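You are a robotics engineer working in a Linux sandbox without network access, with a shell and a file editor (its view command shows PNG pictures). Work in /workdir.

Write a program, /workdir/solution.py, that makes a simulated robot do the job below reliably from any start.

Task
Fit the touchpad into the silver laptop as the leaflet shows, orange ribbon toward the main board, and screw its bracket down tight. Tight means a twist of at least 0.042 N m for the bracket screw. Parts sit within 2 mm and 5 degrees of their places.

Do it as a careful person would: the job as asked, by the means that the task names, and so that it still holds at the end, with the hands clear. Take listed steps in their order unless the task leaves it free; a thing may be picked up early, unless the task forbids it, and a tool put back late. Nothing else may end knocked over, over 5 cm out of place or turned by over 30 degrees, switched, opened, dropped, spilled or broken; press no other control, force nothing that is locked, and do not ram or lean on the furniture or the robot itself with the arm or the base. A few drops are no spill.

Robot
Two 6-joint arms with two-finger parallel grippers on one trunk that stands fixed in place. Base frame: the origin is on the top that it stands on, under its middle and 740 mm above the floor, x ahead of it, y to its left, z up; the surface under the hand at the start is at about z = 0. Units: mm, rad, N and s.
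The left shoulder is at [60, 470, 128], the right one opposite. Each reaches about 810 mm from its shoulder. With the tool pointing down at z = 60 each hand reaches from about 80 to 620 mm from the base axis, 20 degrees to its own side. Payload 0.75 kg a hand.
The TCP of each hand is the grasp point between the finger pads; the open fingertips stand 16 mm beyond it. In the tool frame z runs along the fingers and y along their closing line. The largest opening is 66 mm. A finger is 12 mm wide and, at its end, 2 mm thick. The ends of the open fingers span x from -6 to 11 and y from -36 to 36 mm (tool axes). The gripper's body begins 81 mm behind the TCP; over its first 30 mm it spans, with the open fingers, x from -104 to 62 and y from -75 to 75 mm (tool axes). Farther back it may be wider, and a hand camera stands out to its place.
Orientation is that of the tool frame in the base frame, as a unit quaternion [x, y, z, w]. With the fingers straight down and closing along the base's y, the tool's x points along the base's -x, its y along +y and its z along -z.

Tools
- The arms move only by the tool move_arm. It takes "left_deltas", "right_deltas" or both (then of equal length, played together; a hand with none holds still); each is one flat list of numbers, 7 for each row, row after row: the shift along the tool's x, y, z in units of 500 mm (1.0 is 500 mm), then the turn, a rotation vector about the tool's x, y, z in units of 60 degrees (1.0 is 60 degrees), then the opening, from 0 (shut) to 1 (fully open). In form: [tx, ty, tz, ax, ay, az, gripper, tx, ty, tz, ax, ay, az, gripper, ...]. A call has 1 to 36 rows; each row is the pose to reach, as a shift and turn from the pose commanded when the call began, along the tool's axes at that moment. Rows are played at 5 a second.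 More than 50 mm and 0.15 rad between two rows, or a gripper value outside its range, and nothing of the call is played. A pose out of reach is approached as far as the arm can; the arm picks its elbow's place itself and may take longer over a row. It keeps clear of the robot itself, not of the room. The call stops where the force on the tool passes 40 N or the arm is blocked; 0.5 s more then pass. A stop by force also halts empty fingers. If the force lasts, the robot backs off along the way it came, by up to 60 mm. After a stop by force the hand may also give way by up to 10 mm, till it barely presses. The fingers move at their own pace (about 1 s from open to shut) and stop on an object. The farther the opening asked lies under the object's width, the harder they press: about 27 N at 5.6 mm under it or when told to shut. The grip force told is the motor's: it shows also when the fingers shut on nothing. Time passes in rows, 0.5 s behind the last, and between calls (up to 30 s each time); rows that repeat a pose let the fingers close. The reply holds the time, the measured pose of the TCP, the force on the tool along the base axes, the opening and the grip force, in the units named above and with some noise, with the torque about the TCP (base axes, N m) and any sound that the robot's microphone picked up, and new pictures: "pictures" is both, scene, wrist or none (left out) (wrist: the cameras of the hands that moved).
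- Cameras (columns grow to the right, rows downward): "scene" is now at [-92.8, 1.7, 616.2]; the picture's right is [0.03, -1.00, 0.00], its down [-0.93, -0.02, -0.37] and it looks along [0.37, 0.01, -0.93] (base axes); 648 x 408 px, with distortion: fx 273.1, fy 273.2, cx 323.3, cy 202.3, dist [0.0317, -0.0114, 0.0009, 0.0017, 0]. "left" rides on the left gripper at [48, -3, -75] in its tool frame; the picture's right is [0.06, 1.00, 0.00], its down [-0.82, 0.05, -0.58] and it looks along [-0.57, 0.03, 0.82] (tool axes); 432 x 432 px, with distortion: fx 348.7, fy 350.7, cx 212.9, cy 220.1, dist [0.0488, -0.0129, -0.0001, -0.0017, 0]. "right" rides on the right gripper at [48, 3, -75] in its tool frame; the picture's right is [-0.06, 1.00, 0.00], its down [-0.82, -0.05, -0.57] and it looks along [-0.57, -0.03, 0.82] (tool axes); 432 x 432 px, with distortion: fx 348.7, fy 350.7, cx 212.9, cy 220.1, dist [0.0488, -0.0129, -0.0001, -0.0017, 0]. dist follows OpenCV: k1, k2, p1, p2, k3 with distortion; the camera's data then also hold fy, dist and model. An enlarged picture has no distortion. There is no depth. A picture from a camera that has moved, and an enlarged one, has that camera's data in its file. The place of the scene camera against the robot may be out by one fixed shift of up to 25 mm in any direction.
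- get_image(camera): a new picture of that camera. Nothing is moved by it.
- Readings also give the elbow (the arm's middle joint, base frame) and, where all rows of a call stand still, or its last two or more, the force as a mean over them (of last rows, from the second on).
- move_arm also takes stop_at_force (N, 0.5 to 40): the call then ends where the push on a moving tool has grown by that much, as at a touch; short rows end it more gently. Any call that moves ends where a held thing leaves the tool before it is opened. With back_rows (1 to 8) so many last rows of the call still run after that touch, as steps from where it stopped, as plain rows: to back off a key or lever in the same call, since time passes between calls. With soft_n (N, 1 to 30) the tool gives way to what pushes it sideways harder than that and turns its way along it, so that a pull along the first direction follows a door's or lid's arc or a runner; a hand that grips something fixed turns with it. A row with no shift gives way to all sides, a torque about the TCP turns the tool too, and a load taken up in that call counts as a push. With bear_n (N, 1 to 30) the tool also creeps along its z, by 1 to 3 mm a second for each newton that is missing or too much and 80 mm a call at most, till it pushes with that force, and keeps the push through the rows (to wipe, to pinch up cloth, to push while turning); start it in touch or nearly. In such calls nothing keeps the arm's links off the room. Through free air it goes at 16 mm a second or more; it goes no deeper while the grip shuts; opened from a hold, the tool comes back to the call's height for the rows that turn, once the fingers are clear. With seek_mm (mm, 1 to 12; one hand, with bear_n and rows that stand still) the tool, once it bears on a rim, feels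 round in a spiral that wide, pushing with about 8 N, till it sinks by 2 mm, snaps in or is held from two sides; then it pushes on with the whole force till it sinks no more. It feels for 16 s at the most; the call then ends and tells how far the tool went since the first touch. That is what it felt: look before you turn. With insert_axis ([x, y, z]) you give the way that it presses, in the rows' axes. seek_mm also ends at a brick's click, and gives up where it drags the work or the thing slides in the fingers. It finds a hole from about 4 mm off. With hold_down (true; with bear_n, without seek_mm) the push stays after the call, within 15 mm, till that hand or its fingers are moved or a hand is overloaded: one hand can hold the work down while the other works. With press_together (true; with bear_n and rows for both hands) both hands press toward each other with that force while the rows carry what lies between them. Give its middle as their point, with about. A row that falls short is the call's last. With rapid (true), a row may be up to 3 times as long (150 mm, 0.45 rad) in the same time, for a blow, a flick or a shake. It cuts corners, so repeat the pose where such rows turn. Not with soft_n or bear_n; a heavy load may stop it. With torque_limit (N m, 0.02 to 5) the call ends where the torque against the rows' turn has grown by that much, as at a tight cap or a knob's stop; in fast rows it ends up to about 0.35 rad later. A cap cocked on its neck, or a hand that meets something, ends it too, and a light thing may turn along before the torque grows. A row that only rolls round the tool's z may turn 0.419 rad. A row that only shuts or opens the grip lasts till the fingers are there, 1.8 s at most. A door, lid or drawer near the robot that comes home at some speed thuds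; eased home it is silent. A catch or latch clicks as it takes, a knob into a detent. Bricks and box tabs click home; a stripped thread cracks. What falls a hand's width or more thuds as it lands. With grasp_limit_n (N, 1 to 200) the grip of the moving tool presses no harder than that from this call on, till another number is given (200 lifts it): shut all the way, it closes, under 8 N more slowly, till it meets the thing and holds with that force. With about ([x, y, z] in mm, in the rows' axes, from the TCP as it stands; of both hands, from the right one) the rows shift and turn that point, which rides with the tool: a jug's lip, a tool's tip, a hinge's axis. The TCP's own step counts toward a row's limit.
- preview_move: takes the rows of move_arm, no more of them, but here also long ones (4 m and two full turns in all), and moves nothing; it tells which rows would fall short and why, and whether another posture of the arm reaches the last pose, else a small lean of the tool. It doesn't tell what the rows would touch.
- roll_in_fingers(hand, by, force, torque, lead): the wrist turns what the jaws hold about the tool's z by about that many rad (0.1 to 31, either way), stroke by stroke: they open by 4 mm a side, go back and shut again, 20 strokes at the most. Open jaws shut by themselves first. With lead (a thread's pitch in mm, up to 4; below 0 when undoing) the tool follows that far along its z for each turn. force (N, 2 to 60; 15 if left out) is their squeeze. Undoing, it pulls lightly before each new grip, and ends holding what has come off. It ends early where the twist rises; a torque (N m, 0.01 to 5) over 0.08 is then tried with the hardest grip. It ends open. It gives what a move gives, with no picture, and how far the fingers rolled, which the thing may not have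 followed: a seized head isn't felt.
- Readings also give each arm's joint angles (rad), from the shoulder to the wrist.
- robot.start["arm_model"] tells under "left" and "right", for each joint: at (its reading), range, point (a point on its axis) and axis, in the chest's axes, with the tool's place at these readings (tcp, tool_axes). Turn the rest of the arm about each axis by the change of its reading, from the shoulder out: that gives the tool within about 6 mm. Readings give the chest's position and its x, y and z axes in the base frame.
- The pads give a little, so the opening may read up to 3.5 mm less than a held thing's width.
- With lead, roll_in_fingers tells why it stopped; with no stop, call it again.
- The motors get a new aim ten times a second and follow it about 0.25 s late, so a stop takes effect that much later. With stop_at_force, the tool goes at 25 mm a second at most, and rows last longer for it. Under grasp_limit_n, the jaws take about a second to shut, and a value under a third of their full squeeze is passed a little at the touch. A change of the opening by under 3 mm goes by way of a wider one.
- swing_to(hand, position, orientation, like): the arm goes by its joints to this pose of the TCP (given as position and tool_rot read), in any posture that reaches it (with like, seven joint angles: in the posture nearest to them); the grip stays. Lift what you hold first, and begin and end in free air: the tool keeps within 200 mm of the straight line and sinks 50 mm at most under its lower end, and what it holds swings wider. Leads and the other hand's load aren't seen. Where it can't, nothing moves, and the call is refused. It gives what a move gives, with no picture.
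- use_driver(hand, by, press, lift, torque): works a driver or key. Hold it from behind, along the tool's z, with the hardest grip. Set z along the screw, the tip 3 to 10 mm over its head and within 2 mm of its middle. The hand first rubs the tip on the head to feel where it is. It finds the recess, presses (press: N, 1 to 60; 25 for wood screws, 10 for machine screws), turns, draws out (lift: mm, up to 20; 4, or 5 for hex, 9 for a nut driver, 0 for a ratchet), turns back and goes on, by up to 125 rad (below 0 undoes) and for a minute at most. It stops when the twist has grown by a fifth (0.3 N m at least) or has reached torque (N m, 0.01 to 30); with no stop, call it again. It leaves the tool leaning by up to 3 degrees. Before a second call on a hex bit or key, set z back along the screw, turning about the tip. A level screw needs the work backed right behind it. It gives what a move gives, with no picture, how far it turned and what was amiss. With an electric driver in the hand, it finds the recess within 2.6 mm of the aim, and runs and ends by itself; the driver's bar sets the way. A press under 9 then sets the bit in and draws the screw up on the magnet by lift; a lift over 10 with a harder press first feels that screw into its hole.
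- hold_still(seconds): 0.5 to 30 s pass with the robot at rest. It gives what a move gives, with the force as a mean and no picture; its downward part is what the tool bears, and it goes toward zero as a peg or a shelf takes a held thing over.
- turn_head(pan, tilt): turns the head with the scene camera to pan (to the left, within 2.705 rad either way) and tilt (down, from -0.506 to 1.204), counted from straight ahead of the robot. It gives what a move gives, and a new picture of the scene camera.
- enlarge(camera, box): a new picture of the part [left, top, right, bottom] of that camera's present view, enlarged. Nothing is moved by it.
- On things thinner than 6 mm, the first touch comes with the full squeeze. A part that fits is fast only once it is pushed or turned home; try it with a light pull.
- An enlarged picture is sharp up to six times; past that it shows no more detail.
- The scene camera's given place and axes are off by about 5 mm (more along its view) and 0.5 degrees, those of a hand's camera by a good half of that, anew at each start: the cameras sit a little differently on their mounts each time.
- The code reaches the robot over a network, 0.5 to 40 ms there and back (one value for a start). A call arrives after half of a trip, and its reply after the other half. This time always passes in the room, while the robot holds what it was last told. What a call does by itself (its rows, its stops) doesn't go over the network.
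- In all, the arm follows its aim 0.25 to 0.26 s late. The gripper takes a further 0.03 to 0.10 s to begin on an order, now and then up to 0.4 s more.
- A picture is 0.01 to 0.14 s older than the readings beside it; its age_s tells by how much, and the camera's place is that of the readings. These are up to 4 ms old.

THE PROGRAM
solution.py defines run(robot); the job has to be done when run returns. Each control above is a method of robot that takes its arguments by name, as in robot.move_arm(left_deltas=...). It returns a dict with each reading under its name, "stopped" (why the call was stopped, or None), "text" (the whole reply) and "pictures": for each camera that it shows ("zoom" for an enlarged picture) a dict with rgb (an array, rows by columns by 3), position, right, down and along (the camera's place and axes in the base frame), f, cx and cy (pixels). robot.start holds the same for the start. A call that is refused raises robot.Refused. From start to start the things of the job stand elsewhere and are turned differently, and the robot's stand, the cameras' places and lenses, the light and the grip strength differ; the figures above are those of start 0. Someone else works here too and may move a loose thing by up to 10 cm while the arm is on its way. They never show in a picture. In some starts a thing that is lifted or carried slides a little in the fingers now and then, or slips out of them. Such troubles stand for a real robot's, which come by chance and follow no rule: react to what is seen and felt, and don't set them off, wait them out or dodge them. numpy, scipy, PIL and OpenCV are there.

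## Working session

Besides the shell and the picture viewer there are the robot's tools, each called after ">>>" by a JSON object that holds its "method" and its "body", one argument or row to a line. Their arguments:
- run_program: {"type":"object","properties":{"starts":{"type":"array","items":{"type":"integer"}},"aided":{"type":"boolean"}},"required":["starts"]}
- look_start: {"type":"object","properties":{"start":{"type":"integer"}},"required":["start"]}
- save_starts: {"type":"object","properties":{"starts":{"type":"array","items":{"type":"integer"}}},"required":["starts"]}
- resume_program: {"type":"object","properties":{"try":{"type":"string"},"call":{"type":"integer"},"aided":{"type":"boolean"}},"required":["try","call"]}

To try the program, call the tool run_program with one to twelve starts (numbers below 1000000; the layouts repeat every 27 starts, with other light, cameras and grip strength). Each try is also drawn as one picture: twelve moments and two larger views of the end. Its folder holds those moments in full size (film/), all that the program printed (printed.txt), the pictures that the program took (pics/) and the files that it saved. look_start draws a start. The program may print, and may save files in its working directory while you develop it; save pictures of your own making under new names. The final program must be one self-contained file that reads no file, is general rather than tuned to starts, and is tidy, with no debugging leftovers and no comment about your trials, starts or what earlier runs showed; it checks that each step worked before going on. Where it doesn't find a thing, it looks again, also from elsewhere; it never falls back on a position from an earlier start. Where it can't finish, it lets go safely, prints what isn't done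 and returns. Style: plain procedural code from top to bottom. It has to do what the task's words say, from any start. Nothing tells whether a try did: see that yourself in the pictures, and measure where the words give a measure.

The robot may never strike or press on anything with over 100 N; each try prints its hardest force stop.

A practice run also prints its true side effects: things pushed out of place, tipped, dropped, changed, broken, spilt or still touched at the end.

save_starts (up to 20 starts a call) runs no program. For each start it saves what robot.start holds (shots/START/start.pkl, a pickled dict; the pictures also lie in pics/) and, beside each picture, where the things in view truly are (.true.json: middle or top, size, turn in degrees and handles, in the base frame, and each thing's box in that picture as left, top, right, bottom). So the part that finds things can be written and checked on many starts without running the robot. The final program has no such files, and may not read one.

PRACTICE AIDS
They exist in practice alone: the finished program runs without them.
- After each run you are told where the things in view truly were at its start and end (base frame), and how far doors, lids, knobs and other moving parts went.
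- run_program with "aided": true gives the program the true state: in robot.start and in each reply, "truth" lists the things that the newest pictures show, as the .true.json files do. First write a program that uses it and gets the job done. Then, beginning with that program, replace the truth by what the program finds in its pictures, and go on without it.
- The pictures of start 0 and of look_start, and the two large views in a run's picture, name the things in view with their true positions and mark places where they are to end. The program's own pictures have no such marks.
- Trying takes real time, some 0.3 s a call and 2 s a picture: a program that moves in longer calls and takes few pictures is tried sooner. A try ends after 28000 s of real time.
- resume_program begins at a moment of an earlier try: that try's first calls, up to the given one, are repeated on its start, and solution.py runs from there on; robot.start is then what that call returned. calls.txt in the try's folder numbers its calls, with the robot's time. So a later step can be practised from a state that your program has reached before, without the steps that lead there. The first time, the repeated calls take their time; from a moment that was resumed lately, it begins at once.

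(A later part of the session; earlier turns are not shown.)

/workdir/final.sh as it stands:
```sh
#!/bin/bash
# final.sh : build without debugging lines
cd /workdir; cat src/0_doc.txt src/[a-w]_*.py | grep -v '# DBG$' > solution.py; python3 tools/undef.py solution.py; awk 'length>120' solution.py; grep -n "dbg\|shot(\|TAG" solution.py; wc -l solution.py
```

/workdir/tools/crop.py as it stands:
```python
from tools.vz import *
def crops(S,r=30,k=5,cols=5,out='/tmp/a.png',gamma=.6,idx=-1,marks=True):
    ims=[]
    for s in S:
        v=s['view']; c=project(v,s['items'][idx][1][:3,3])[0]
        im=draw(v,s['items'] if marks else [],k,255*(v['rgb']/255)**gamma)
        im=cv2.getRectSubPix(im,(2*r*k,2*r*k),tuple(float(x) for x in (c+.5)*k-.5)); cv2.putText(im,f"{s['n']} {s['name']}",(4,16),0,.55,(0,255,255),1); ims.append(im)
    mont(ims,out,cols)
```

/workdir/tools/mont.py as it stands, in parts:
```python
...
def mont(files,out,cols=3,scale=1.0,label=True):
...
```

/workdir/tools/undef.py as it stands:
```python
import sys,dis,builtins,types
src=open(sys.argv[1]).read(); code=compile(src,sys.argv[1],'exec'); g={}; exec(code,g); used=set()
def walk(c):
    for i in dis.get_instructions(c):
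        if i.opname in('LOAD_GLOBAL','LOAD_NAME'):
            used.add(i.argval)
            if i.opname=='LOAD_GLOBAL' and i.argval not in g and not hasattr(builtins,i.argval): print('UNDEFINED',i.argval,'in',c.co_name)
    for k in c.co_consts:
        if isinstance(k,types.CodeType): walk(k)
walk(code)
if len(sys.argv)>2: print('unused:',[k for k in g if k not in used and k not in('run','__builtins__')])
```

```bash
cd /workdir; cp -r src old/src9; ./final.sh; wc -l solution.py; grep -n "dbg\|DBG\|truth\|TAG\|open(" solution.py; head -30 solution.py; python3 -m pyflakes solution.py 2>&1 | head
```

```text
1554 solution.py
1554 solution.py
"""Fits the touchpad into the laptop and screws its bracket down.

The left hand lays in the touchpad and then the bracket. The right hand sets the four screws with its fingers,
tightens them with the screwdriver and puts that back. Things are found by fitting their outlines to the edges
in the pictures, and heights are felt by tapping.
"""

import cv2
import numpy as np
from scipy.spatial import ConvexHull
from scipy.spatial.transform import Rotation


class Trouble(Exception):
    """A step did not work; the text tells what was seen or felt."""


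def need(condition, trouble):
    if not condition:
        raise Trouble(trouble)


# ---------------------------------------------------------------- poses (4 x 4, mm and rad)


def pose(shift=(0, 0, 0), turn=(0, 0, 0)):
    T = np.eye(4)
    T[:3, :3] = cv2.Rodrigues(np.array(turn, float))[0]
    T[:3, 3] = shift
    return T
python3.13: No module named pyflakes
```

>>> {"method": "run_program", "body": {
  "starts": [102,103,104,105,106,107,108,109,110,111,112,113]
}}

```text
start 102: the program ran to its end; ended at 1162 s after 783 calls; force stops 0; side effects: none; picture: runs/083_start102/film.png
truly, at the start (base frame, mm): green touchpad middle [287.0, 302.0, 14.0], turned -101.0 degrees; touchpad bracket middle [200.0, 325.0, 16.0], turned -106.0 degrees; small screwdriver middle [284.0, -200.0, 76.0], turned -117.0 degrees; leaflet middle [480.0, -74.0, 133.0], turned -93.0 degrees; silver laptop middle [208.0, 30.0, 10.0], turned -90.0 degrees; screwdriver stand middle [283.0, -199.0, 23.0], turned -117.0 degrees; parts board middle [244.0, 313.0, 6.0], turned -104.0 degrees; screw rack middle [79.0, -252.0, 7.0], turned -62.0 degrees; duct tape middle [530.0, -390.0, 24.0], turned -90.0 degrees; mug middle [520.0, 430.0, 48.0], turned 60.0 degrees; blue drive carton middle [250.0, -560.0, 9.0], turned -95.0 degrees
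truly, at the end (base frame, mm): green touchpad middle [139.0, 30.0, 11.0], turned -90.0 degrees; touchpad bracket middle [139.0, 29.0, 18.0], turned -90.0 degrees; small screwdriver middle [285.0, -199.0, 76.0], turned -118.0 degrees; parts board middle [244.0, 313.0, 6.0], turned -104.0 degrees; screwdriver stand middle [283.0, -199.0, 23.0], turned -117.0 degrees; mug middle [520.0, 430.0, 48.0], turned 60.0 degrees; screw rack middle [79.0, -251.0, 7.0], turned -63.0 degrees; leaflet middle [480.0, -74.0, 133.0], turned -93.0 degrees; duct tape middle [530.0, -390.0, 24.0], turned -90.0 degrees; blue drive carton middle [250.0, -560.0, 9.0], turned -95.0 degrees; silver laptop middle [208.0, 30.0, 10.0], turned -90.0 degrees; green memory carton middle [110.0, -570.0, 9.0], turned -86.0 degrees
truly, parts that move: flat brown box left front ear turns from 90 (shut) to 0 (open) degrees: -0 at the start, -0 to -0 on the way, -0 at the end; flat brown box left side turns from 90 (shut) to 0 (open) degrees: 0 at the start, 0 to 0 on the way, 0 at the end; flat brown box left back ear turns from 90 (shut) to 0 (open) degrees: 0 at the start, 0 to 0 on the way, 0 at the end
A screw is tight: the wrist bears a twist of 0.10 N m.
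A screw is tight: the wrist bears a twist of 0.13 N m.
A screw is tight: the wrist bears a twist of 0.12 N m.
A screw is tight: the wrist bears a twist of 0.10 N m.
The touchpad and its bracket are in, and the four screws are tight.

start 103: the program ran to its end; ended at 1166 s after 832 calls; force stops 0; side effects: none; picture: runs/083_start103/film.png
truly, at the start (base frame, mm): green touchpad middle [108.0, 329.0, 14.0], turned -85.0 degrees; touchpad bracket middle [18.0, 325.0, 16.0], turned -90.0 degrees; small screwdriver middle [354.0, -252.0, 76.0], turned -102.0 degrees; leaflet middle [493.0, 64.0, 133.0], turned -80.0 degrees; silver laptop middle [208.0, 30.0, 10.0], turned -90.0 degrees; screwdriver stand middle [354.0, -251.0, 23.0], turned -102.0 degrees; screw rack middle [172.0, -268.0, 7.0], turned -93.0 degrees; duct tape middle [530.0, -390.0, 24.0], turned -90.0 degrees; mug middle [520.0, 430.0, 48.0], turned 60.0 degrees; blue drive carton middle [250.0, -560.0, 9.0], turned -95.0 degrees; parts board middle [63.0, 327.0, 6.0], turned -88.0 degrees
truly, at the end (base frame, mm): green touchpad middle [138.0, 28.0, 11.0], turned -90.0 degrees; touchpad bracket middle [139.0, 28.0, 18.0], turned -90.0 degrees; small screwdriver middle [353.0, -251.0, 76.0], turned -103.0 degrees; screwdriver stand middle [353.0, -252.0, 23.0], turned -102.0 degrees; screw rack middle [173.0, -269.0, 7.0], turned -93.0 degrees; mug middle [520.0, 430.0, 48.0], turned 60.0 degrees; duct tape middle [530.0, -390.0, 24.0], turned -90.0 degrees; parts board middle [63.0, 327.0, 6.0], turned -88.0 degrees; leaflet middle [493.0, 64.0, 133.0], turned -80.0 degrees; blue drive carton middle [250.0, -560.0, 9.0], turned -95.0 degrees; silver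 laptop middle [208.0, 28.0, 10.0], turned -90.0 degrees; green memory carton middle [110.0, -570.0, 9.0], turned -86.0 degrees
truly, parts that move: flat brown box left side turns from 90 (shut) to 0 (open) degrees: 0 at the start, 0 to 0 on the way, 0 at the end; flat brown box left back ear turns from 90 (shut) to 0 (open) degrees: 0 at the start, 0 to 0 on the way, 0 at the end; flat brown box left front ear turns from 90 (shut) to 0 (open) degrees: -0 at the start, -0 to -0 on the way, -0 at the end
A screw is tight: the wrist bears a twist of 0.08 N m.
A screw is tight: the wrist bears a twist of 0.08 N m.
A screw is tight: the wrist bears a twist of 0.12 N m.
A screw is tight: the wrist bears a twist of 0.11 N m.
The touchpad and its bracket are in, and the four screws are tight.

start 104: the program ran to its end; ended at 1114 s after 760 calls; force stops 0; side effects: none; picture: runs/083_start104/film.png
truly, at the start (base frame, mm): green touchpad middle [282.0, 303.0, 14.0], turned -87.0 degrees; touchpad bracket middle [192.0, 303.0, 16.0], turned -92.0 degrees; silver laptop middle [208.0, 30.0, 10.0], turned -90.0 degrees; leaflet middle [483.0, 10.0, 133.0], turned -101.0 degrees; small screwdriver middle [231.0, -229.0, 76.0], turned -64.0 degrees; screwdriver stand middle [230.0, -229.0, 23.0], turned -64.0 degrees; parts board middle [237.0, 303.0, 6.0], turned -90.0 degrees; screw rack middle [104.0, -273.0, 7.0], turned -91.0 degrees; duct tape middle [530.0, -390.0, 24.0], turned -90.0 degrees
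truly, at the end (base frame, mm): green touchpad middle [139.0, 29.0, 11.0], turned -90.0 degrees; touchpad bracket middle [139.0, 29.0, 18.0], turned -90.0 degrees; small screwdriver middle [230.0, -229.0, 76.0], turned -61.0 degrees; screwdriver stand middle [230.0, -229.0, 23.0], turned -64.0 degrees; parts board middle [237.0, 303.0, 6.0], turned -90.0 degrees; screw rack middle [104.0, -273.0, 7.0], turned -92.0 degrees; mug middle [520.0, 430.0, 48.0], turned 60.0 degrees; duct tape middle [530.0, -390.0, 24.0], turned -90.0 degrees; blue drive carton middle [250.0, -560.0, 9.0], turned -95.0 degrees; silver laptop middle [208.0, 29.0, 10.0], turned -90.0 degrees; leaflet middle [483.0, 10.0, 133.0], turned -101.0 degrees; green memory carton middle [110.0, -570.0, 9.0], turned -86.0 degrees
truly, parts that move: flat brown box left side turns from 90 (shut) to 0 (open) degrees: 0 at the start, 0 to 0 on the way, 0 at the end; flat brown box left front ear turns from 90 (shut) to 0 (open) degrees: -0 at the start, -0 to -0 on the way, -0 at the end; flat brown box left back ear turns from 90 (shut) to 0 (open) degrees: 0 at the start, 0 to 0 on the way, 0 at the end
A screw is tight: the wrist bears a twist of 0.09 N m.
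A screw is tight: the wrist bears a twist of 0.10 N m.
A screw is tight: the wrist bears a twist of 0.09 N m.
A screw is tight: the wrist bears a twist of 0.14 N m.
The touchpad and its bracket are in, and the four screws are tight.

start 105: the program ran to its end; ended at 1234 s after 838 calls; force stops 0; side effects: none; picture: runs/083_start105/film.png
truly, at the start (base frame, mm): green touchpad middle [194.0, 298.0, 14.0], turned -90.0 degrees; touchpad bracket middle [104.0, 303.0, 16.0], turned -95.0 degrees; leaflet middle [457.0, 62.0, 133.0], turned -85.0 degrees; small screwdriver middle [217.0, -280.0, 76.0], turned -77.0 degrees; silver laptop middle [208.0, 30.0, 10.0], turned -90.0 degrees; screwdriver stand middle [216.0, -279.0, 23.0], turned -77.0 degrees; screw rack middle [66.0, -240.0, 7.0], turned -92.0 degrees; parts board middle [149.0, 300.0, 6.0], turned -93.0 degrees; duct tape middle [530.0, -390.0, 24.0], turned -90.0 degrees; mug middle [520.0, 430.0, 48.0], turned 60.0 degrees
truly, at the end (base frame, mm): green touchpad middle [138.0, 26.0, 11.0], turned -90.0 degrees; touchpad bracket middle [138.0, 27.0, 18.0], turned -90.0 degrees; small screwdriver middle [217.0, -278.0, 76.0], turned -76.0 degrees; screwdriver stand middle [216.0, -279.0, 23.0], turned -77.0 degrees; parts board middle [149.0, 300.0, 6.0], turned -93.0 degrees; screw rack middle [66.0, -241.0, 7.0], turned -92.0 degrees; leaflet middle [457.0, 62.0, 133.0], turned -85.0 degrees; mug middle [520.0, 430.0, 48.0], turned 60.0 degrees; blue drive carton middle [250.0, -560.0, 9.0], turned -95.0 degrees; duct tape middle [530.0, -390.0, 24.0], turned -90.0 degrees; silver laptop middle [207.0, 27.0, 10.0], turned -90.0 degrees; green memory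 carton middle [110.0, -570.0, 9.0], turned -86.0 degrees
truly, parts that move: flat brown box left front ear turns from 90 (shut) to 0 (open) degrees: -0 at the start, -0 to -0 on the way, -0 at the end; flat brown box left side turns from 90 (shut) to 0 (open) degrees: 0 at the start, 0 to 0 on the way, 0 at the end; flat brown box left back ear turns from 90 (shut) to 0 (open) degrees: 0 at the start, 0 to 0 on the way, 0 at the end; flat brown box left lid wing turns from 90 (shut) to 0 (open) degrees: 0 at the start, 0 to 0 on the way, 0 at the end
Trouble: the touchpad slipped out of the fingers.
Trouble: the bracket slipped out of the fingers.
Trouble: the bit did not go into the screw's head.
A screw is tight: the wrist bears a twist of 0.09 N m.
A screw is tight: the wrist bears a twist of 0.09 N m.
A screw is tight: the wrist bears a twist of 0.10 N m.
A screw is tight: the wrist bears a twist of 0.10 N m.
The touchpad and its bracket are in, and the four screws are tight.

start 106: the program ran to its end; ended at 1195 s after 843 calls; force stops 0; side effects: none; picture: runs/083_start106/film.png
truly, at the start (base frame, mm): green touchpad middle [250.0, 337.0, 14.0], turned -79.0 degrees; touchpad bracket middle [161.0, 324.0, 16.0], turned -84.0 degrees; leaflet middle [489.0, 103.0, 133.0], turned -100.0 degrees; small screwdriver middle [191.0, -212.0, 76.0], turned -111.0 degrees; silver laptop middle [208.0, 30.0, 10.0], turned -90.0 degrees; screwdriver stand middle [190.0, -211.0, 23.0], turned -111.0 degrees; screw rack middle [83.0, -272.0, 7.0], turned -71.0 degrees; parts board middle [205.0, 331.0, 6.0], turned -82.0 degrees; duct tape middle [530.0, -390.0, 24.0], turned -90.0 degrees
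truly, at the end (base frame, mm): green touchpad middle [140.0, 29.0, 11.0], turned -90.0 degrees; touchpad bracket middle [140.0, 29.0, 18.0], turned -90.0 degrees; small screwdriver middle [191.0, -212.0, 76.0], turned -109.0 degrees; parts board middle [205.0, 331.0, 6.0], turned -82.0 degrees; screwdriver stand middle [190.0, -212.0, 23.0], turned -111.0 degrees; screw rack middle [83.0, -272.0, 7.0], turned -71.0 degrees; leaflet middle [489.0, 103.0, 133.0], turned -100.0 degrees; mug middle [520.0, 430.0, 48.0], turned 60.0 degrees; duct tape middle [530.0, -390.0, 24.0], turned -90.0 degrees; blue drive carton middle [250.0, -560.0, 9.0], turned -95.0 degrees; silver laptop middle [209.0, 29.0, 10.0], turned -90.0 degrees; green memory carton middle [110.0, -570.0, 9.0], turned -86.0 degrees
truly, parts that move: flat brown box left front ear turns from 90 (shut) to 0 (open) degrees: -0 at the start, -0 to -0 on the way, -0 at the end; flat brown box left side turns from 90 (shut) to 0 (open) degrees: 0 at the start, 0 to 0 on the way, 0 at the end; flat brown box left back ear turns from 90 (shut) to 0 (open) degrees: 0 at the start, 0 to 0 on the way, 0 at the end
A screw is tight: the wrist bears a twist of 0.11 N m.
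A screw is tight: the wrist bears a twist of 0.11 N m.
A screw is tight: the wrist bears a twist of 0.10 N m.
A screw is tight: the wrist bears a twist of 0.11 N m.
The touchpad and its bracket are in, and the four screws are tight.

start 107: the program ran to its end; ended at 1586 s after 1156 calls; force stops 0; side effects: none; picture: runs/083_start107/film.png
truly, at the start (base frame, mm): green touchpad middle [292.0, 357.0, 14.0], turned -95.0 degrees; touchpad bracket middle [203.0, 370.0, 16.0], turned -100.0 degrees; small screwdriver middle [208.0, -216.0, 76.0], turned -100.0 degrees; leaflet middle [497.0, 7.0, 133.0], turned -92.0 degrees; silver laptop middle [208.0, 30.0, 10.0], turned -90.0 degrees; screwdriver stand middle [207.0, -215.0, 23.0], turned -100.0 degrees; duct tape middle [530.0, -390.0, 24.0], turned -90.0 degrees; screw rack middle [115.0, -295.0, 7.0], turned -102.0 degrees; parts board middle [248.0, 364.0, 6.0], turned -98.0 degrees; blue drive carton middle [250.0, -560.0, 9.0], turned -95.0 degrees; mug middle [520.0, 430.0, 48.0], turned 60.0 degrees
truly, at the end (base frame, mm): green touchpad middle [138.0, 29.0, 11.0], turned -90.0 degrees; touchpad bracket middle [138.0, 29.0, 18.0], turned -90.0 degrees; small screwdriver middle [208.0, -214.0, 76.0], turned -101.0 degrees; parts board middle [248.0, 364.0, 6.0], turned -98.0 degrees; screwdriver stand middle [208.0, -214.0, 23.0], turned -100.0 degrees; screw rack middle [115.0, -296.0, 7.0], turned -101.0 degrees; mug middle [520.0, 430.0, 48.0], turned 60.0 degrees; duct tape middle [530.0, -390.0, 24.0], turned -90.0 degrees; blue drive carton middle [250.0, -560.0, 9.0], turned -95.0 degrees; silver laptop middle [208.0, 29.0, 10.0], turned -90.0 degrees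; leaflet middle [497.0, 7.0, 133.0], turned -92.0 degrees; green memory carton middle [110.0, -570.0, 9.0], turned -86.0 degrees
truly, parts that move: flat brown box left side turns from 90 (shut) to 0 (open) degrees: 0 at the start, 0 to 0 on the way, 0 at the end; flat brown box left front ear turns from 90 (shut) to 0 (open) degrees: -0 at the start, -0 to -0 on the way, -0 at the end; flat brown box left back ear turns from 90 (shut) to 0 (open) degrees: 0 at the start, 0 to 0 on the way, 0 at the end; flat brown box left lid wing turns from 90 (shut) to 0 (open) degrees: 0 at the start, 0 to 0 on the way, 0 at the end
Trouble: the screwdriver slid in the fingers.
Trouble: the screwdriver slid in the fingers.
A screw is tight: the wrist bears a twist of 0.11 N m.
A screw is tight: the wrist bears a twist of 0.13 N m.
Trouble: the screwdriver slid in the fingers.
A screw is tight: the wrist bears a twist of 0.09 N m.
Trouble: the screwdriver slid in the fingers.
Trouble: the screwdriver slid in the fingers.
Trouble: the screwdriver slid in the fingers.
A screw is tight: the wrist bears a twist of 0.10 N m.
The touchpad and its bracket are in, and the four screws are tight.

start 108: the program ran to its end; ended at 1210 s after 868 calls; force stops 0; side effects: none; picture: runs/083_start108/film.png
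truly, at the start (base frame, mm): green touchpad middle [277.0, 342.0, 14.0], turned -103.0 degrees; touchpad bracket middle [190.0, 367.0, 16.0], turned -108.0 degrees; leaflet middle [497.0, 49.0, 133.0], turned -97.0 degrees; small screwdriver middle [325.0, -286.0, 76.0], turned -85.0 degrees; silver laptop middle [208.0, 30.0, 10.0], turned -90.0 degrees; screwdriver stand middle [324.0, -285.0, 23.0], turned -85.0 degrees; parts board middle [234.0, 354.0, 6.0], turned -106.0 degrees; screw rack middle [14.0, -237.0, 7.0], turned -77.0 degrees; duct tape middle [530.0, -390.0, 24.0], turned -90.0 degrees; mug middle [520.0, 430.0, 48.0], turned 60.0 degrees
truly, at the end (base frame, mm): green touchpad middle [139.0, 30.0, 11.0], turned -90.0 degrees; touchpad bracket middle [139.0, 30.0, 18.0], turned -90.0 degrees; small screwdriver middle [323.0, -287.0, 76.0], turned -85.0 degrees; screwdriver stand middle [323.0, -286.0, 23.0], turned -85.0 degrees; parts board middle [234.0, 354.0, 6.0], turned -106.0 degrees; mug middle [520.0, 430.0, 48.0], turned 60.0 degrees; duct tape middle [530.0, -390.0, 24.0], turned -90.0 degrees; screw rack middle [14.0, -237.0, 7.0], turned -77.0 degrees; blue drive carton middle [250.0, -560.0, 9.0], turned -95.0 degrees; leaflet middle [497.0, 49.0, 133.0], turned -97.0 degrees; silver laptop middle [208.0, 30.0, 10.0], turned -90.0 degrees; green memory carton middle [110.0, -570.0, 9.0], turned -86.0 degrees
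truly, parts that move: flat brown box left side turns from 90 (shut) to 0 (open) degrees: 0 at the start, 0 to 0 on the way, 0 at the end; flat brown box left lid wing turns from 90 (shut) to 0 (open) degrees: 0 at the start, 0 to 0 on the way, 0 at the end; flat brown box left back ear turns from 90 (shut) to 0 (open) degrees: 0 at the start, 0 to 0 on the way, 0 at the end
A screw is tight: the wrist bears a twist of 0.09 N m.
A screw is tight: the wrist bears a twist of 0.12 N m.
A screw is tight: the wrist bears a twist of 0.10 N m.
A screw is tight: the wrist bears a twist of 0.10 N m.
The touchpad and its bracket are in, and the four screws are tight.

start 109: the program ran to its end; ended at 1221 s after 843 calls; force stops 0; side effects: none; picture: runs/083_start109/film.png
truly, at the start (base frame, mm): green touchpad middle [228.0, 311.0, 14.0], turned -78.0 degrees; touchpad bracket middle [139.0, 297.0, 16.0], turned -83.0 degrees; small screwdriver middle [297.0, -269.0, 76.0], turned -91.0 degrees; leaflet middle [455.0, -83.0, 133.0], turned -92.0 degrees; screwdriver stand middle [296.0, -268.0, 23.0], turned -91.0 degrees; silver laptop middle [208.0, 30.0, 10.0], turned -90.0 degrees; duct tape middle [530.0, -390.0, 24.0], turned -90.0 degrees; screw rack middle [165.0, -234.0, 7.0], turned -96.0 degrees; parts board middle [184.0, 304.0, 6.0], turned -81.0 degrees; blue drive carton middle [250.0, -560.0, 9.0], turned -95.0 degrees; mug middle [520.0, 430.0, 48.0], turned 60.0 degrees
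truly, at the end (base frame, mm): green touchpad middle [139.0, 31.0, 11.0], turned -90.0 degrees; touchpad bracket middle [139.0, 30.0, 18.0], turned -90.0 degrees; small screwdriver middle [297.0, -268.0, 76.0], turned -92.0 degrees; screwdriver stand middle [296.0, -268.0, 23.0], turned -91.0 degrees; parts board middle [184.0, 304.0, 6.0], turned -81.0 degrees; screw rack middle [165.0, -234.0, 7.0], turned -96.0 degrees; leaflet middle [455.0, -83.0, 133.0], turned -92.0 degrees; mug middle [520.0, 430.0, 48.0], turned 60.0 degrees; duct tape middle [530.0, -390.0, 24.0], turned -90.0 degrees; blue drive carton middle [250.0, -560.0, 9.0], turned -95.0 degrees; silver laptop middle [208.0, 30.0, 10.0], turned -90.0 degrees; green memory carton middle [110.0, -570.0, 9.0], turned -86.0 degrees
truly, parts that move: flat brown box left back ear turns from 90 (shut) to 0 (open) degrees: 0 at the start, 0 to 0 on the way, 0 at the end; flat brown box left lid wing turns from 90 (shut) to 0 (open) degrees: 0 at the start, 0 to 0 on the way, 0 at the end
A screw is tight: the wrist bears a twist of 0.11 N m.
A screw is tight: the wrist bears a twist of 0.10 N m.
A screw is tight: the wrist bears a twist of 0.14 N m.
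A screw is tight: the wrist bears a twist of 0.11 N m.
The touchpad and its bracket are in, and the four screws are tight.

start 110: the program ran to its end; ended at 1243 s after 845 calls; force stops 0; side effects: none; picture: runs/083_start110/film.png
truly, at the start (base frame, mm): green touchpad middle [273.0, 309.0, 14.0], turned -106.0 degrees; touchpad bracket middle [188.0, 338.0, 16.0], turned -111.0 degrees; small screwdriver middle [281.0, -270.0, 76.0], turned -116.0 degrees; duct tape middle [530.0, -390.0, 24.0], turned -90.0 degrees; leaflet middle [471.0, -24.0, 133.0], turned -97.0 degrees; screwdriver stand middle [281.0, -269.0, 23.0], turned -116.0 degrees; silver laptop middle [208.0, 30.0, 10.0], turned -90.0 degrees; parts board middle [231.0, 323.0, 6.0], turned -109.0 degrees; blue drive carton middle [250.0, -560.0, 9.0], turned -95.0 degrees; mug middle [520.0, 430.0, 48.0], turned 60.0 degrees; screw rack middle [44.0, -226.0, 7.0], turned -99.0 degrees; green memory carton middle [110.0, -570.0, 9.0], turned -86.0 degrees
truly, at the end (base frame, mm): green touchpad middle [139.0, 26.0, 11.0], turned -90.0 degrees; touchpad bracket middle [139.0, 27.0, 18.0], turned -90.0 degrees; small screwdriver middle [283.0, -268.0, 76.0], turned -113.0 degrees; screwdriver stand middle [282.0, -268.0, 23.0], turned -116.0 degrees; parts board middle [231.0, 323.0, 6.0], turned -109.0 degrees; mug middle [520.0, 430.0, 48.0], turned 60.0 degrees; duct tape middle [530.0, -390.0, 24.0], turned -90.0 degrees; blue drive carton middle [250.0, -560.0, 9.0], turned -95.0 degrees; leaflet middle [471.0, -24.0, 133.0], turned -97.0 degrees; screw rack middle [44.0, -226.0, 7.0], turned -99.0 degrees; silver laptop middle [208.0, 27.0, 10.0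], turned -90.0 degrees; green memory carton middle [110.0, -570.0, 9.0], turned -86.0 degrees
truly, parts that move: flat brown box left side turns from 90 (shut) to 0 (open) degrees: 0 at the start, 0 to 0 on the way, 0 at the end; flat brown box left back ear turns from 90 (shut) to 0 (open) degrees: 0 at the start, 0 to 0 on the way, 0 at the end; flat brown box left lid wing turns from 90 (shut) to 0 (open) degrees: 0 at the start, 0 to 0 on the way, 0 at the end
Trouble: the bit did not go into the screw's head.
A screw is tight: the wrist bears a twist of 0.12 N m.
A screw is tight: the wrist bears a twist of 0.12 N m.
A screw is tight: the wrist bears a twist of 0.10 N m.
A screw is tight: the wrist bears a twist of 0.13 N m.
The touchpad and its bracket are in, and the four screws are tight.

start 111: the program ran to its end; ended at 362 s after 344 calls; force stops 0; side effects: none; picture: runs/083_start111/film.png
truly, at the start (base frame, mm): green touchpad middle [266.0, 362.0, 14.0], turned -85.0 degrees; touchpad bracket middle [176.0, 359.0, 16.0], turned -90.0 degrees; small screwdriver middle [326.0, -292.0, 76.0], turned -93.0 degrees; leaflet middle [496.0, -5.0, 133.0], turned -94.0 degrees; screwdriver stand middle [326.0, -292.0, 23.0], turned -93.0 degrees; silver laptop middle [208.0, 30.0, 10.0], turned -90.0 degrees; duct tape middle [530.0, -390.0, 24.0], turned -90.0 degrees; screw rack middle [87.0, -260.0, 7.0], turned -62.0 degrees; parts board middle [221.0, 361.0, 6.0], turned -88.0 degrees; mug middle [520.0, 430.0, 48.0], turned 60.0 degrees; blue drive carton middle [250.0, -560.0, 9.0], turned -95.0 degrees
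truly, at the end (base frame, mm): green touchpad middle [139.0, 29.0, 11.0], turned -90.0 degrees; touchpad bracket middle [139.0, 29.0, 18.0], turned -90.0 degrees; bracket screw middle [149.0, -29.0, 19.0], turned 169.0 degrees; small screwdriver middle [326.0, -292.0, 76.0], turned -93.0 degrees; screwdriver stand middle [326.0, -292.0, 23.0], turned -93.0 degrees; parts board middle [221.0, 361.0, 6.0], turned -88.0 degrees; screw rack middle [87.0, -259.0, 7.0], turned -63.0 degrees; mug middle [520.0, 430.0, 48.0], turned 60.0 degrees; duct tape middle [530.0, -390.0, 24.0], turned -90.0 degrees; blue drive carton middle [250.0, -560.0, 9.0], turned -95.0 degrees; silver laptop middle [208.0, 30.0, 10.0], turned -90.0 degrees; leaflet middle [496.0, -5.0, 133.0], turned -94.0 degrees; green memory carton middle [110.0, -570.0, 9.0], turned -86.0 degrees
truly, parts that move: flat brown box left side turns from 90 (shut) to 0 (open) degrees: 0 at the start, 0 to 0 on the way, 0 at the end
Trouble: the bracket slipped out of the fingers.
Trouble: the fingers did not get hold of the bracket.
Trouble: the bracket slipped out of the fingers.
Trouble: a screw does not stand upright in its hole.
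Trouble: a screw does not stand upright in its hole.
Trouble: a screw does not stand upright in its hole.
Trouble: a screw does not stand upright in its hole.
Trouble: a screw does not stand upright in its hole.
Trouble: a screw does not stand upright in its hole.
Trouble: a screw does not stand upright in its hole.
Trouble: a screw does not stand upright in its hole.
Trouble: a screw does not stand upright in its hole.
Trouble: a screw does not stand upright in its hole.
Trouble: a screw does not stand upright in its hole.
Trouble: a screw does not stand upright in its hole.
Stopped, because a screw does not stand upright in its hole. Not done: check screw 2, set screw 3, check screw 3, set screw 4, check screw 4, tighten screw 1, tighten screw 2, tighten screw 3, tighten screw 4, put the screwdriver back, take the hands clear.

start 112: the program ran to its end; ended at 1217 s after 854 calls; force stops 0; side effects: none; picture: runs/083_start112/film.png
truly, at the start (base frame, mm): green touchpad middle [283.0, 310.0, 14.0], turned -96.0 degrees; touchpad bracket middle [194.0, 324.0, 16.0], turned -101.0 degrees; small screwdriver middle [214.0, -189.0, 76.0], turned -78.0 degrees; leaflet middle [457.0, -34.0, 133.0], turned -91.0 degrees; screwdriver stand middle [213.0, -188.0, 23.0], turned -78.0 degrees; silver laptop middle [208.0, 30.0, 10.0], turned -90.0 degrees; duct tape middle [530.0, -390.0, 24.0], turned -90.0 degrees; screw rack middle [101.0, -243.0, 7.0], turned -65.0 degrees; parts board middle [238.0, 317.0, 6.0], turned -99.0 degrees; mug middle [520.0, 430.0, 48.0], turned 60.0 degrees; blue drive carton middle [250.0, -560.0, 9.0], turned -95.0 degrees
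truly, at the end (base frame, mm): green touchpad middle [139.0, 29.0, 11.0], turned -90.0 degrees; touchpad bracket middle [139.0, 29.0, 18.0], turned -90.0 degrees; small screwdriver middle [215.0, -188.0, 76.0], turned -78.0 degrees; parts board middle [238.0, 317.0, 6.0], turned -99.0 degrees; screwdriver stand middle [213.0, -188.0, 23.0], turned -78.0 degrees; screw rack middle [101.0, -243.0, 7.0], turned -65.0 degrees; mug middle [520.0, 430.0, 48.0], turned 60.0 degrees; duct tape middle [530.0, -390.0, 24.0], turned -90.0 degrees; blue drive carton middle [250.0, -560.0, 9.0], turned -95.0 degrees; silver laptop middle [208.0, 29.0, 10.0], turned -90.0 degrees; leaflet middle [457.0, -34.0, 133.0], turned -91.0 degrees; green memory carton middle [110.0, -570.0, 9.0], turned -86.0 degrees
truly, parts that move: flat brown box left side turns from 90 (shut) to 0 (open) degrees: 0 at the start, 0 to 0 on the way, 0 at the end; flat brown box left front ear turns from 90 (shut) to 0 (open) degrees: -0 at the start, -0 to -0 on the way, -0 at the end; flat brown box left back ear turns from 90 (shut) to 0 (open) degrees: 0 at the start, 0 to 0 on the way, 0 at the end
A screw is tight: the wrist bears a twist of 0.10 N m.
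A screw is tight: the wrist bears a twist of 0.10 N m.
A screw is tight: the wrist bears a twist of 0.09 N m.
A screw is tight: the wrist bears a twist of 0.09 N m.
The touchpad and its bracket are in, and the four screws are tight.

start 113: the program ran to its end; ended at 1230 s after 835 calls; force stops 0; side effects: none; picture: runs/083_start113/film.png
truly, at the start (base frame, mm): green touchpad middle [308.0, 350.0, 14.0], turned -82.0 degrees; touchpad bracket middle [219.0, 341.0, 16.0], turned -87.0 degrees; small screwdriver middle [234.0, -257.0, 76.0], turned -95.0 degrees; leaflet middle [458.0, 21.0, 133.0], turned -94.0 degrees; silver laptop middle [208.0, 30.0, 10.0], turned -90.0 degrees; screwdriver stand middle [233.0, -257.0, 23.0], turned -95.0 degrees; parts board middle [263.0, 345.0, 6.0], turned -85.0 degrees; screw rack middle [56.0, -257.0, 7.0], turned -85.0 degrees; duct tape middle [530.0, -390.0, 24.0], turned -90.0 degrees; mug middle [520.0, 430.0, 48.0], turned 60.0 degrees
truly, at the end (base frame, mm): green touchpad middle [139.0, 30.0, 11.0], turned -90.0 degrees; touchpad bracket middle [139.0, 30.0, 18.0], turned -90.0 degrees; small screwdriver middle [232.0, -258.0, 76.0], turned -95.0 degrees; screwdriver stand middle [232.0, -258.0, 23.0], turned -94.0 degrees; parts board middle [263.0, 345.0, 6.0], turned -85.0 degrees; mug middle [520.0, 430.0, 48.0], turned 60.0 degrees; duct tape middle [530.0, -390.0, 24.0], turned -90.0 degrees; leaflet middle [458.0, 21.0, 133.0], turned -94.0 degrees; blue drive carton middle [250.0, -560.0, 9.0], turned -95.0 degrees; screw rack middle [56.0, -256.0, 7.0], turned -85.0 degrees; silver laptop middle [208.0, 30.0, 10.0], turned -90.0 degrees; green memory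 carton middle [110.0, -570.0, 9.0], turned -86.0 degrees
truly, parts that move: flat brown box left front ear turns from 90 (shut) to 0 (open) degrees: -0 at the start, -0 to -0 on the way, -0 at the end; flat brown box left side turns from 90 (shut) to 0 (open) degrees: 0 at the start, 0 to 0 on the way, 0 at the end; flat brown box left back ear turns from 90 (shut) to 0 (open) degrees: 0 at the start, 0 to 0 on the way, 0 at the end
Trouble: the bit did not go into the screw's head.
A screw is tight: the wrist bears a twist of 0.08 N m.
A screw is tight: the wrist bears a twist of 0.10 N m.
A screw is tight: the wrist bears a twist of 0.08 N m.
A screw is tight: the wrist bears a twist of 0.08 N m.
The touchpad and its bracket are in, and the four screws are tight.
```

```bash
cd /workdir; cp solution.py old/final_083.py; ls runs/083_start111 runs/083_start111/pics | head -100 | tr '\n' ' '; sed -n '250,320p' runs/083_start111/calls.txt | cut -c1-160
```

```text
runs/083_start111: calls.txt film film.png pics printed.txt solution.py  runs/083_start111/pics: 000_left.json 000_left.png 000_right.json 000_right.png 000_scene.json 000_scene.png 009_scene.json 009_scene.png 010_zoom.json 010_zoom.png 011_zoom.json 011_zoom.png 012_scene.json 012_scene.png 013_zoom.json 013_zoom.png 014_zoom.json 014_zoom.png 015_zoom.json 015_zoom.png 016_zoom.json 016_zoom.png 017_scene.json 017_scene.png 018_zoom.json 018_zoom.png 019_zoom.json 019_zoom.png 020_zoom.json 020_zoom.png 021_scene.json 021_scene.png 022_zoom.json 022_zoom.png 023_zoom.json 023_zoom.png 029_zoom.json 029_zoom.png 034_zoom.json 034_zoom.png 037_zoom.json 037_zoom.png 040_zoom.json 040_zoom.png 046_zoom.json 046_zoom.png 049_zoom.json 049_zoom.png 053_zoom.json 053_zoom.png 064_zoom.json 064_zoom.png 067_zoom.json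 067_zoom.png 079_zoom.json 079_zoom.png 088_zoom.json 088_zoom.png 091_zoom.json 091_zoom.png 095_zoom.json 095_zoom.png 104_zoom.json 104_zoom.png 107_zoom.json 107_zoom.png 111_zoom.json 111_zoom.png 123_zoom.json 123_zoom.png 126_zoom.json 126_zoom.png 130_zoom.json 130_zoom.png 144_zoom.json 144_zoom.png 150_scene.json 150_scene.png 151_zoom.json 151_zoom.png 152_zoom.json 152_zoom.png 157_zoom.json 157_zoom.png 162_zoom.json 162_zoom.png 165_zoom.json 165_zoom.png 168_zoom.json 168_zoom.png 182_zoom.json 250 241.0 s move_arm
251 241.1 s enlarge
252 241.3 s preview_move
253 241.4 s preview_move
254 242.1 s move_arm
255 246.0 s move_arm
256 246.8 s move_arm
257 247.5 s move_arm
258 248.2 s move_arm
259 248.2 s enlarge
260 250.2 s move_arm
261 250.9 s move_arm
262 250.9 s enlarge
263 253.6 s move_arm
264 256.1 s move_arm
265 258.7 s move_arm
266 261.2 s move_arm
267 262.3 s move_arm
268 264.9 s move_arm
269 265.6 s move_arm
270 266.3 s move_arm
271 267.0 s move_arm
272 267.8 s move_arm
273 268.5 s move_arm
274 269.2 s move_arm
275 269.9 s move_arm
276 269.9 s enlarge
277 271.1 s move_arm
278 272.6 s move_arm
279 272.7 s preview_move
280 273.4 s move_arm
281 280.8 s move_arm
282 281.7 s move_arm
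283 282.5 s move_arm
284 282.5 s enlarge
285 285.1 s move_arm
286 287.6 s move_arm
287 290.1 s move_arm
288 292.6 s move_arm
289 295.2 s move_arm
290 297.7 s move_arm
291 300.2 s move_arm
292 302.8 s move_arm
293 305.3 s move_arm
294 307.8 s move_arm
295 310.3 s move_arm
296 312.9 s move_arm
297 315.4 s move_arm
298 317.9 s move_arm
299 320.4 s move_arm
300 321.6 s move_arm
301 322.3 s move_arm
302 322.3 s enlarge
303 323.2 s move_arm
304 324.0 s move_arm
305 324.0 s enlarge
306 325.0 s move_arm
307 325.7 s move_arm
308 325.7 s enlarge
309 326.6 s move_arm
310 327.4 s move_arm
311 327.4 s enlarge
312 335.1 s move_arm
313 335.9 s move_arm
314 336.8 s move_arm
315 338.1 s move_arm
316 343.3 s move_arm
317 344.0 s move_arm
318 344.0 s enlarge
319 345.0 s move_arm
320 345.0 s enlarge
```

```bash
cd /workdir; python3 - <<'E'
from tools.lg import *
ims=[]
for n in (262,276,284,302,305,308,311,318,320):
    im=cv2.imread(f'runs/083_start111/pics/{n:03d}_zoom.png'); im=(255*(im/255)**.7).astype('u1'); im=cv2.resize(im,None,fx=1.3,fy=1.3); cv2.putText(im,str(n),(4,16),0,.55,(0,255,255),1); ims.append(im)
mont(ims,'/tmp/a.png',3)
E
```

```text
[ WARN:0@0.298] global loadsave.cpp:275 findDecoder imread_('runs/083_start111/pics/276_zoom.png'): can't open/read file: check file path/integrity
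Traceback (most recent call last):
  File "<stdin>", line 4, in <module>
TypeError: unsupported operand type(s) for /: 'NoneType' and 'int'
```

View /tmp/a.png

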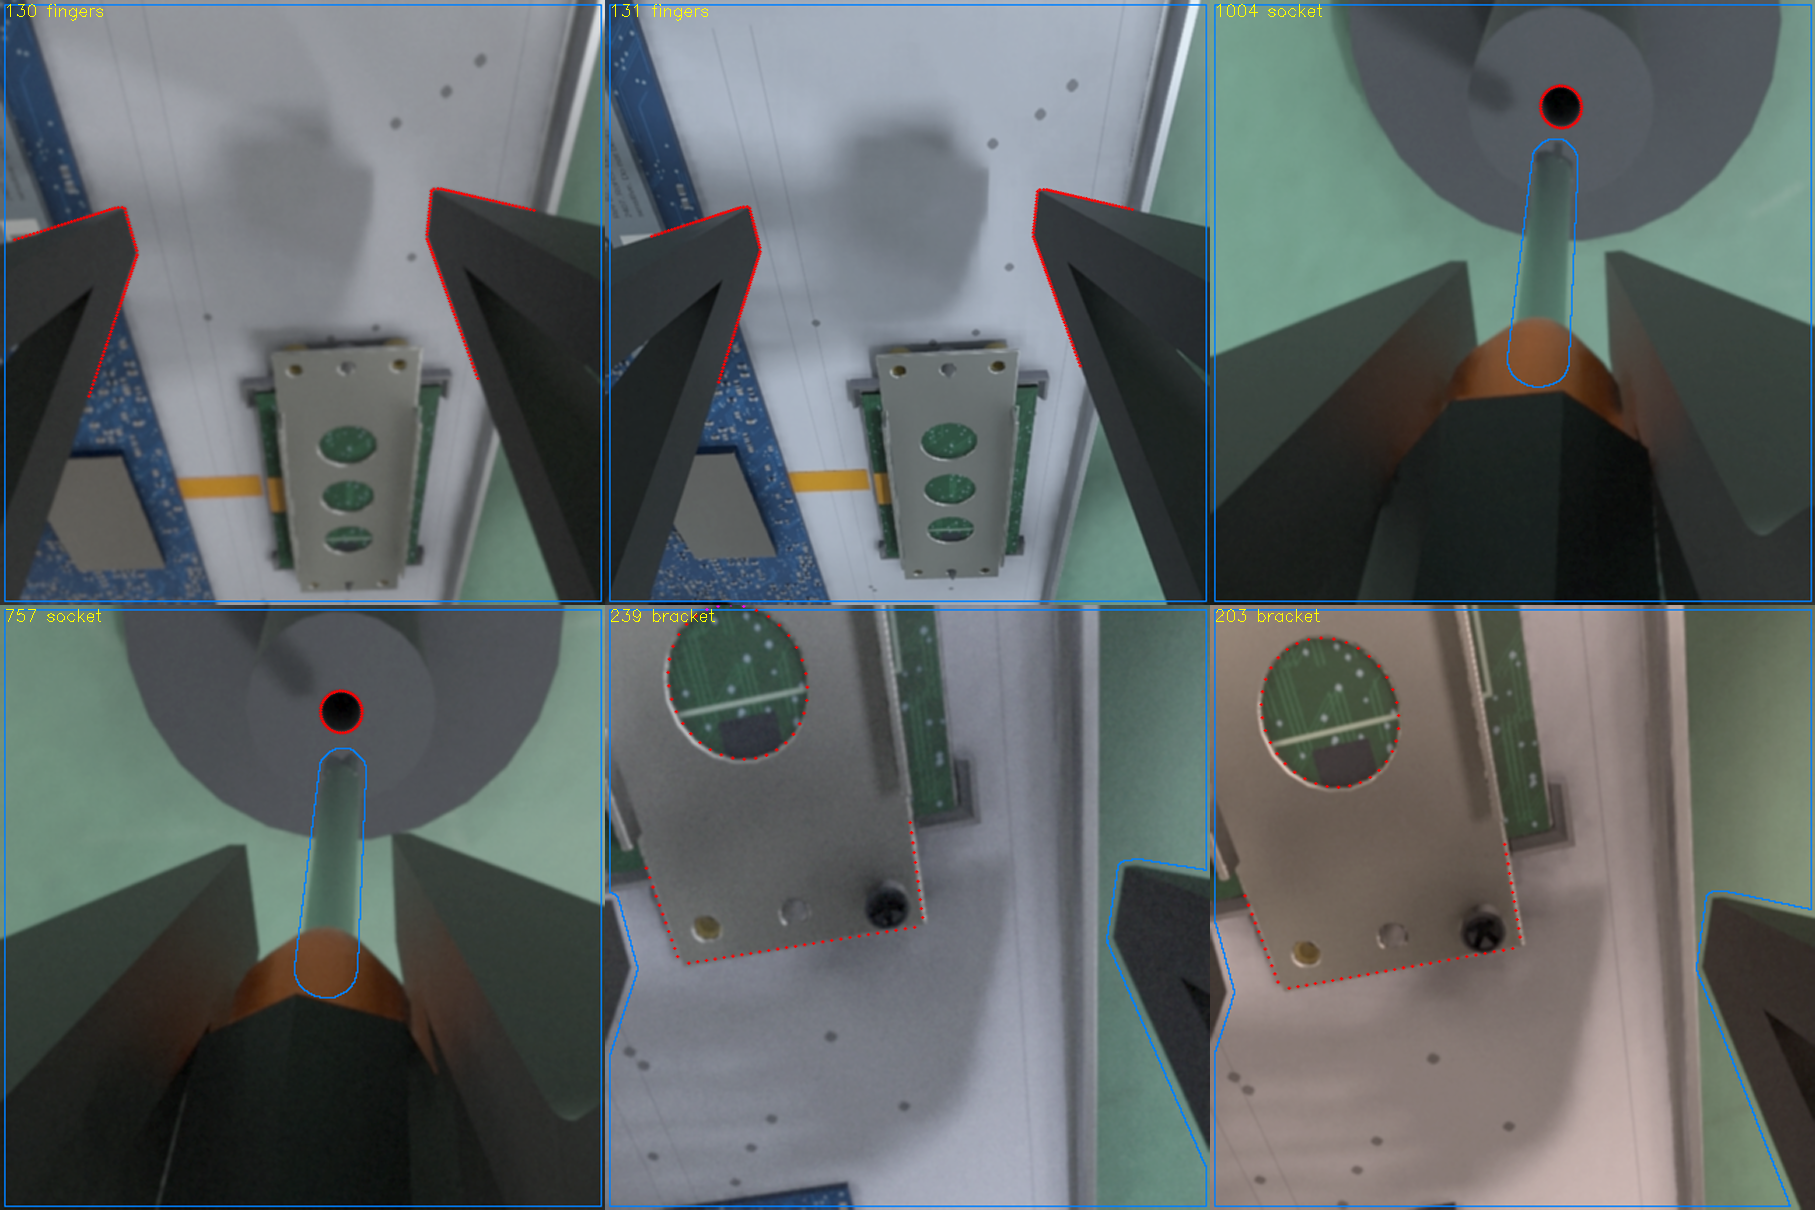

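```bash
cd /workdir; ls runs/083_start111/pics/*.png runs/083_start111/film | tail -32 | tr '\n' ' '; cat rs.sh; cat exp/half.py; cat src/x_exp.py
```

```text
runs/083_start111/pics/307_zoom.png runs/083_start111/pics/316_zoom.png runs/083_start111/pics/336_zoom.png runs/083_start111/pics/339_zoom.png runs/083_start111/pics/342_zoom.png runs/083_start111/pics/345_zoom.png runs/083_start111/pics/353_zoom.png runs/083_start111/pics/355_zoom.png runs/083_start111/pics/357_zoom.png runs/083_start111/pics/359_zoom.png runs/083_start111/pics/361_zoom.png runs/083_start111/pics/363_zoom.png runs/083_start111/pics/365_zoom.png runs/083_start111/pics/367_zoom.png runs/083_start111/pics/369_zoom.png runs/083_start111/pics/372_zoom.png runs/083_start111/pics/374_zoom.png runs/083_start111/pics/376_zoom.png  runs/083_start111/film: 00_0s.png 01_11s.png 02_31s.png 03_57s.png 04_79s.png 05_102s.png 06_122s.png 07_150s.png 08_179s.png 09_232s.png 10_298s.png 11_362s.png #!/bin/bash
# rs.sh RUN CALL exp.py : debug build that resumes
cd /workdir; python3 tools/resume.py $1 $2 > /tmp/res.py; cat $3 >> /tmp/res.py; ./build.sh /tmp/res.py
def drive_screw(job,post): pass
def put_driver_back(job): pass
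import re
def notes(l):
    return [x for x in l.get('text','').split('\n') if not re.match(r'(t:|left_|right_|chest|head pan|left joints allow|right joints allow)',x) and x.strip()]
def tr(*names):
    return ' '.join('%s:%s y%d t%d'%(t['name'].split()[-1],[round(v) for v in t['centre']],t['yaw'],t['tilt']) for n in names for t in TAG.get('truth',[]) if t['name'].endswith(n))
```

View /workdir/runs/083_start111/film.png

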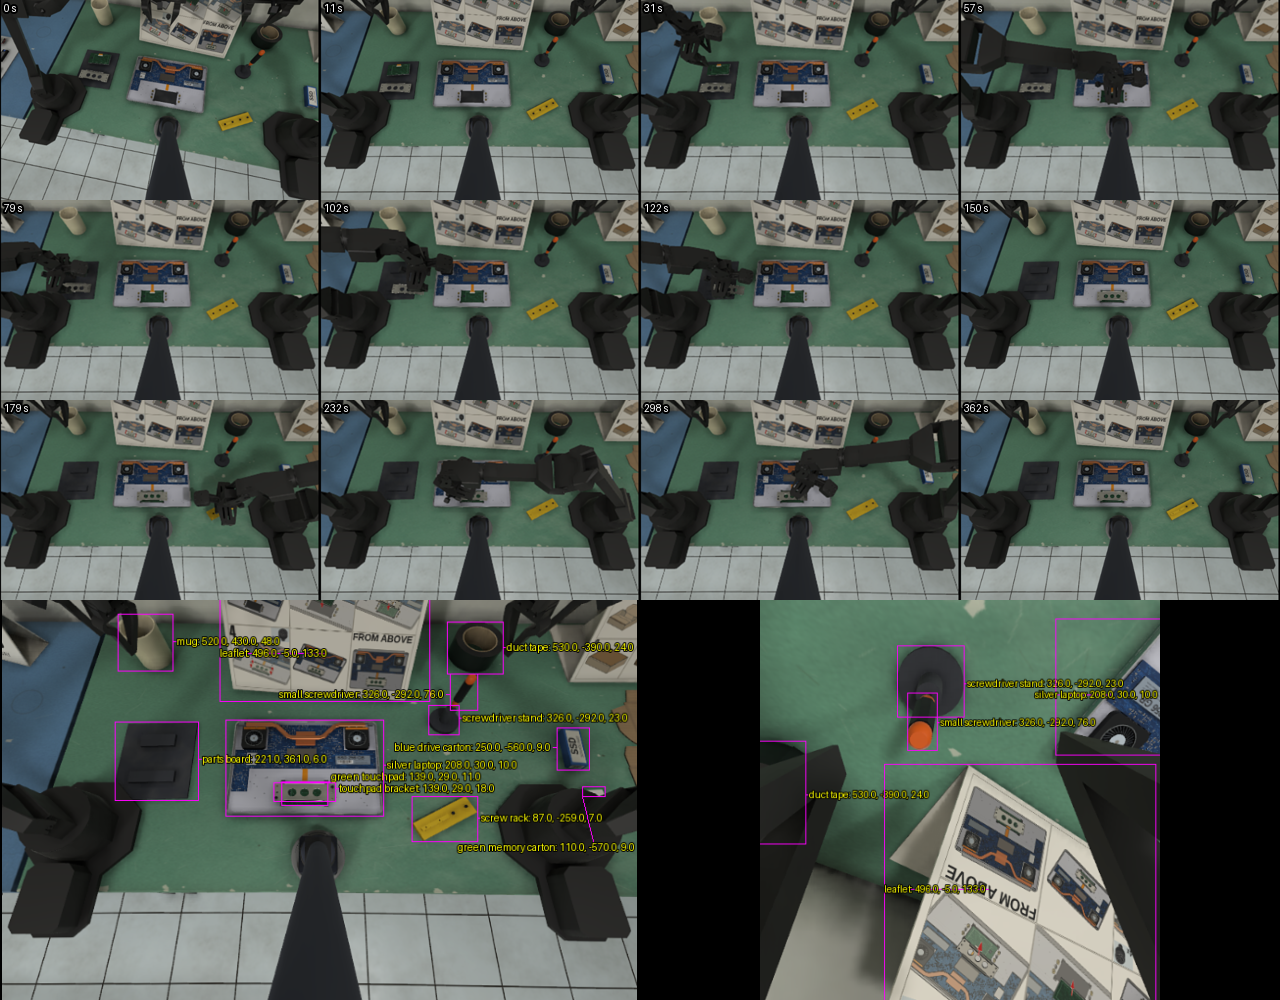

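```bash
cd /workdir; python3 - <<'E'
from tools.lg import *
ims=[]
F=sorted(glob.glob('runs/083_start111/pics/*_zoom.png'))
for f in F[-19:-10]:
    im=cv2.imread(f); im=(255*(im/255)**.7).astype('u1'); im=cv2.resize(im,None,fx=1.3,fy=1.3); cv2.putText(im,f[-12:-9],(4,16),0,.55,(0,255,255),1); ims.append(im)
mont(ims,'/tmp/a.png',3)
E
```

```text
(no output)
```

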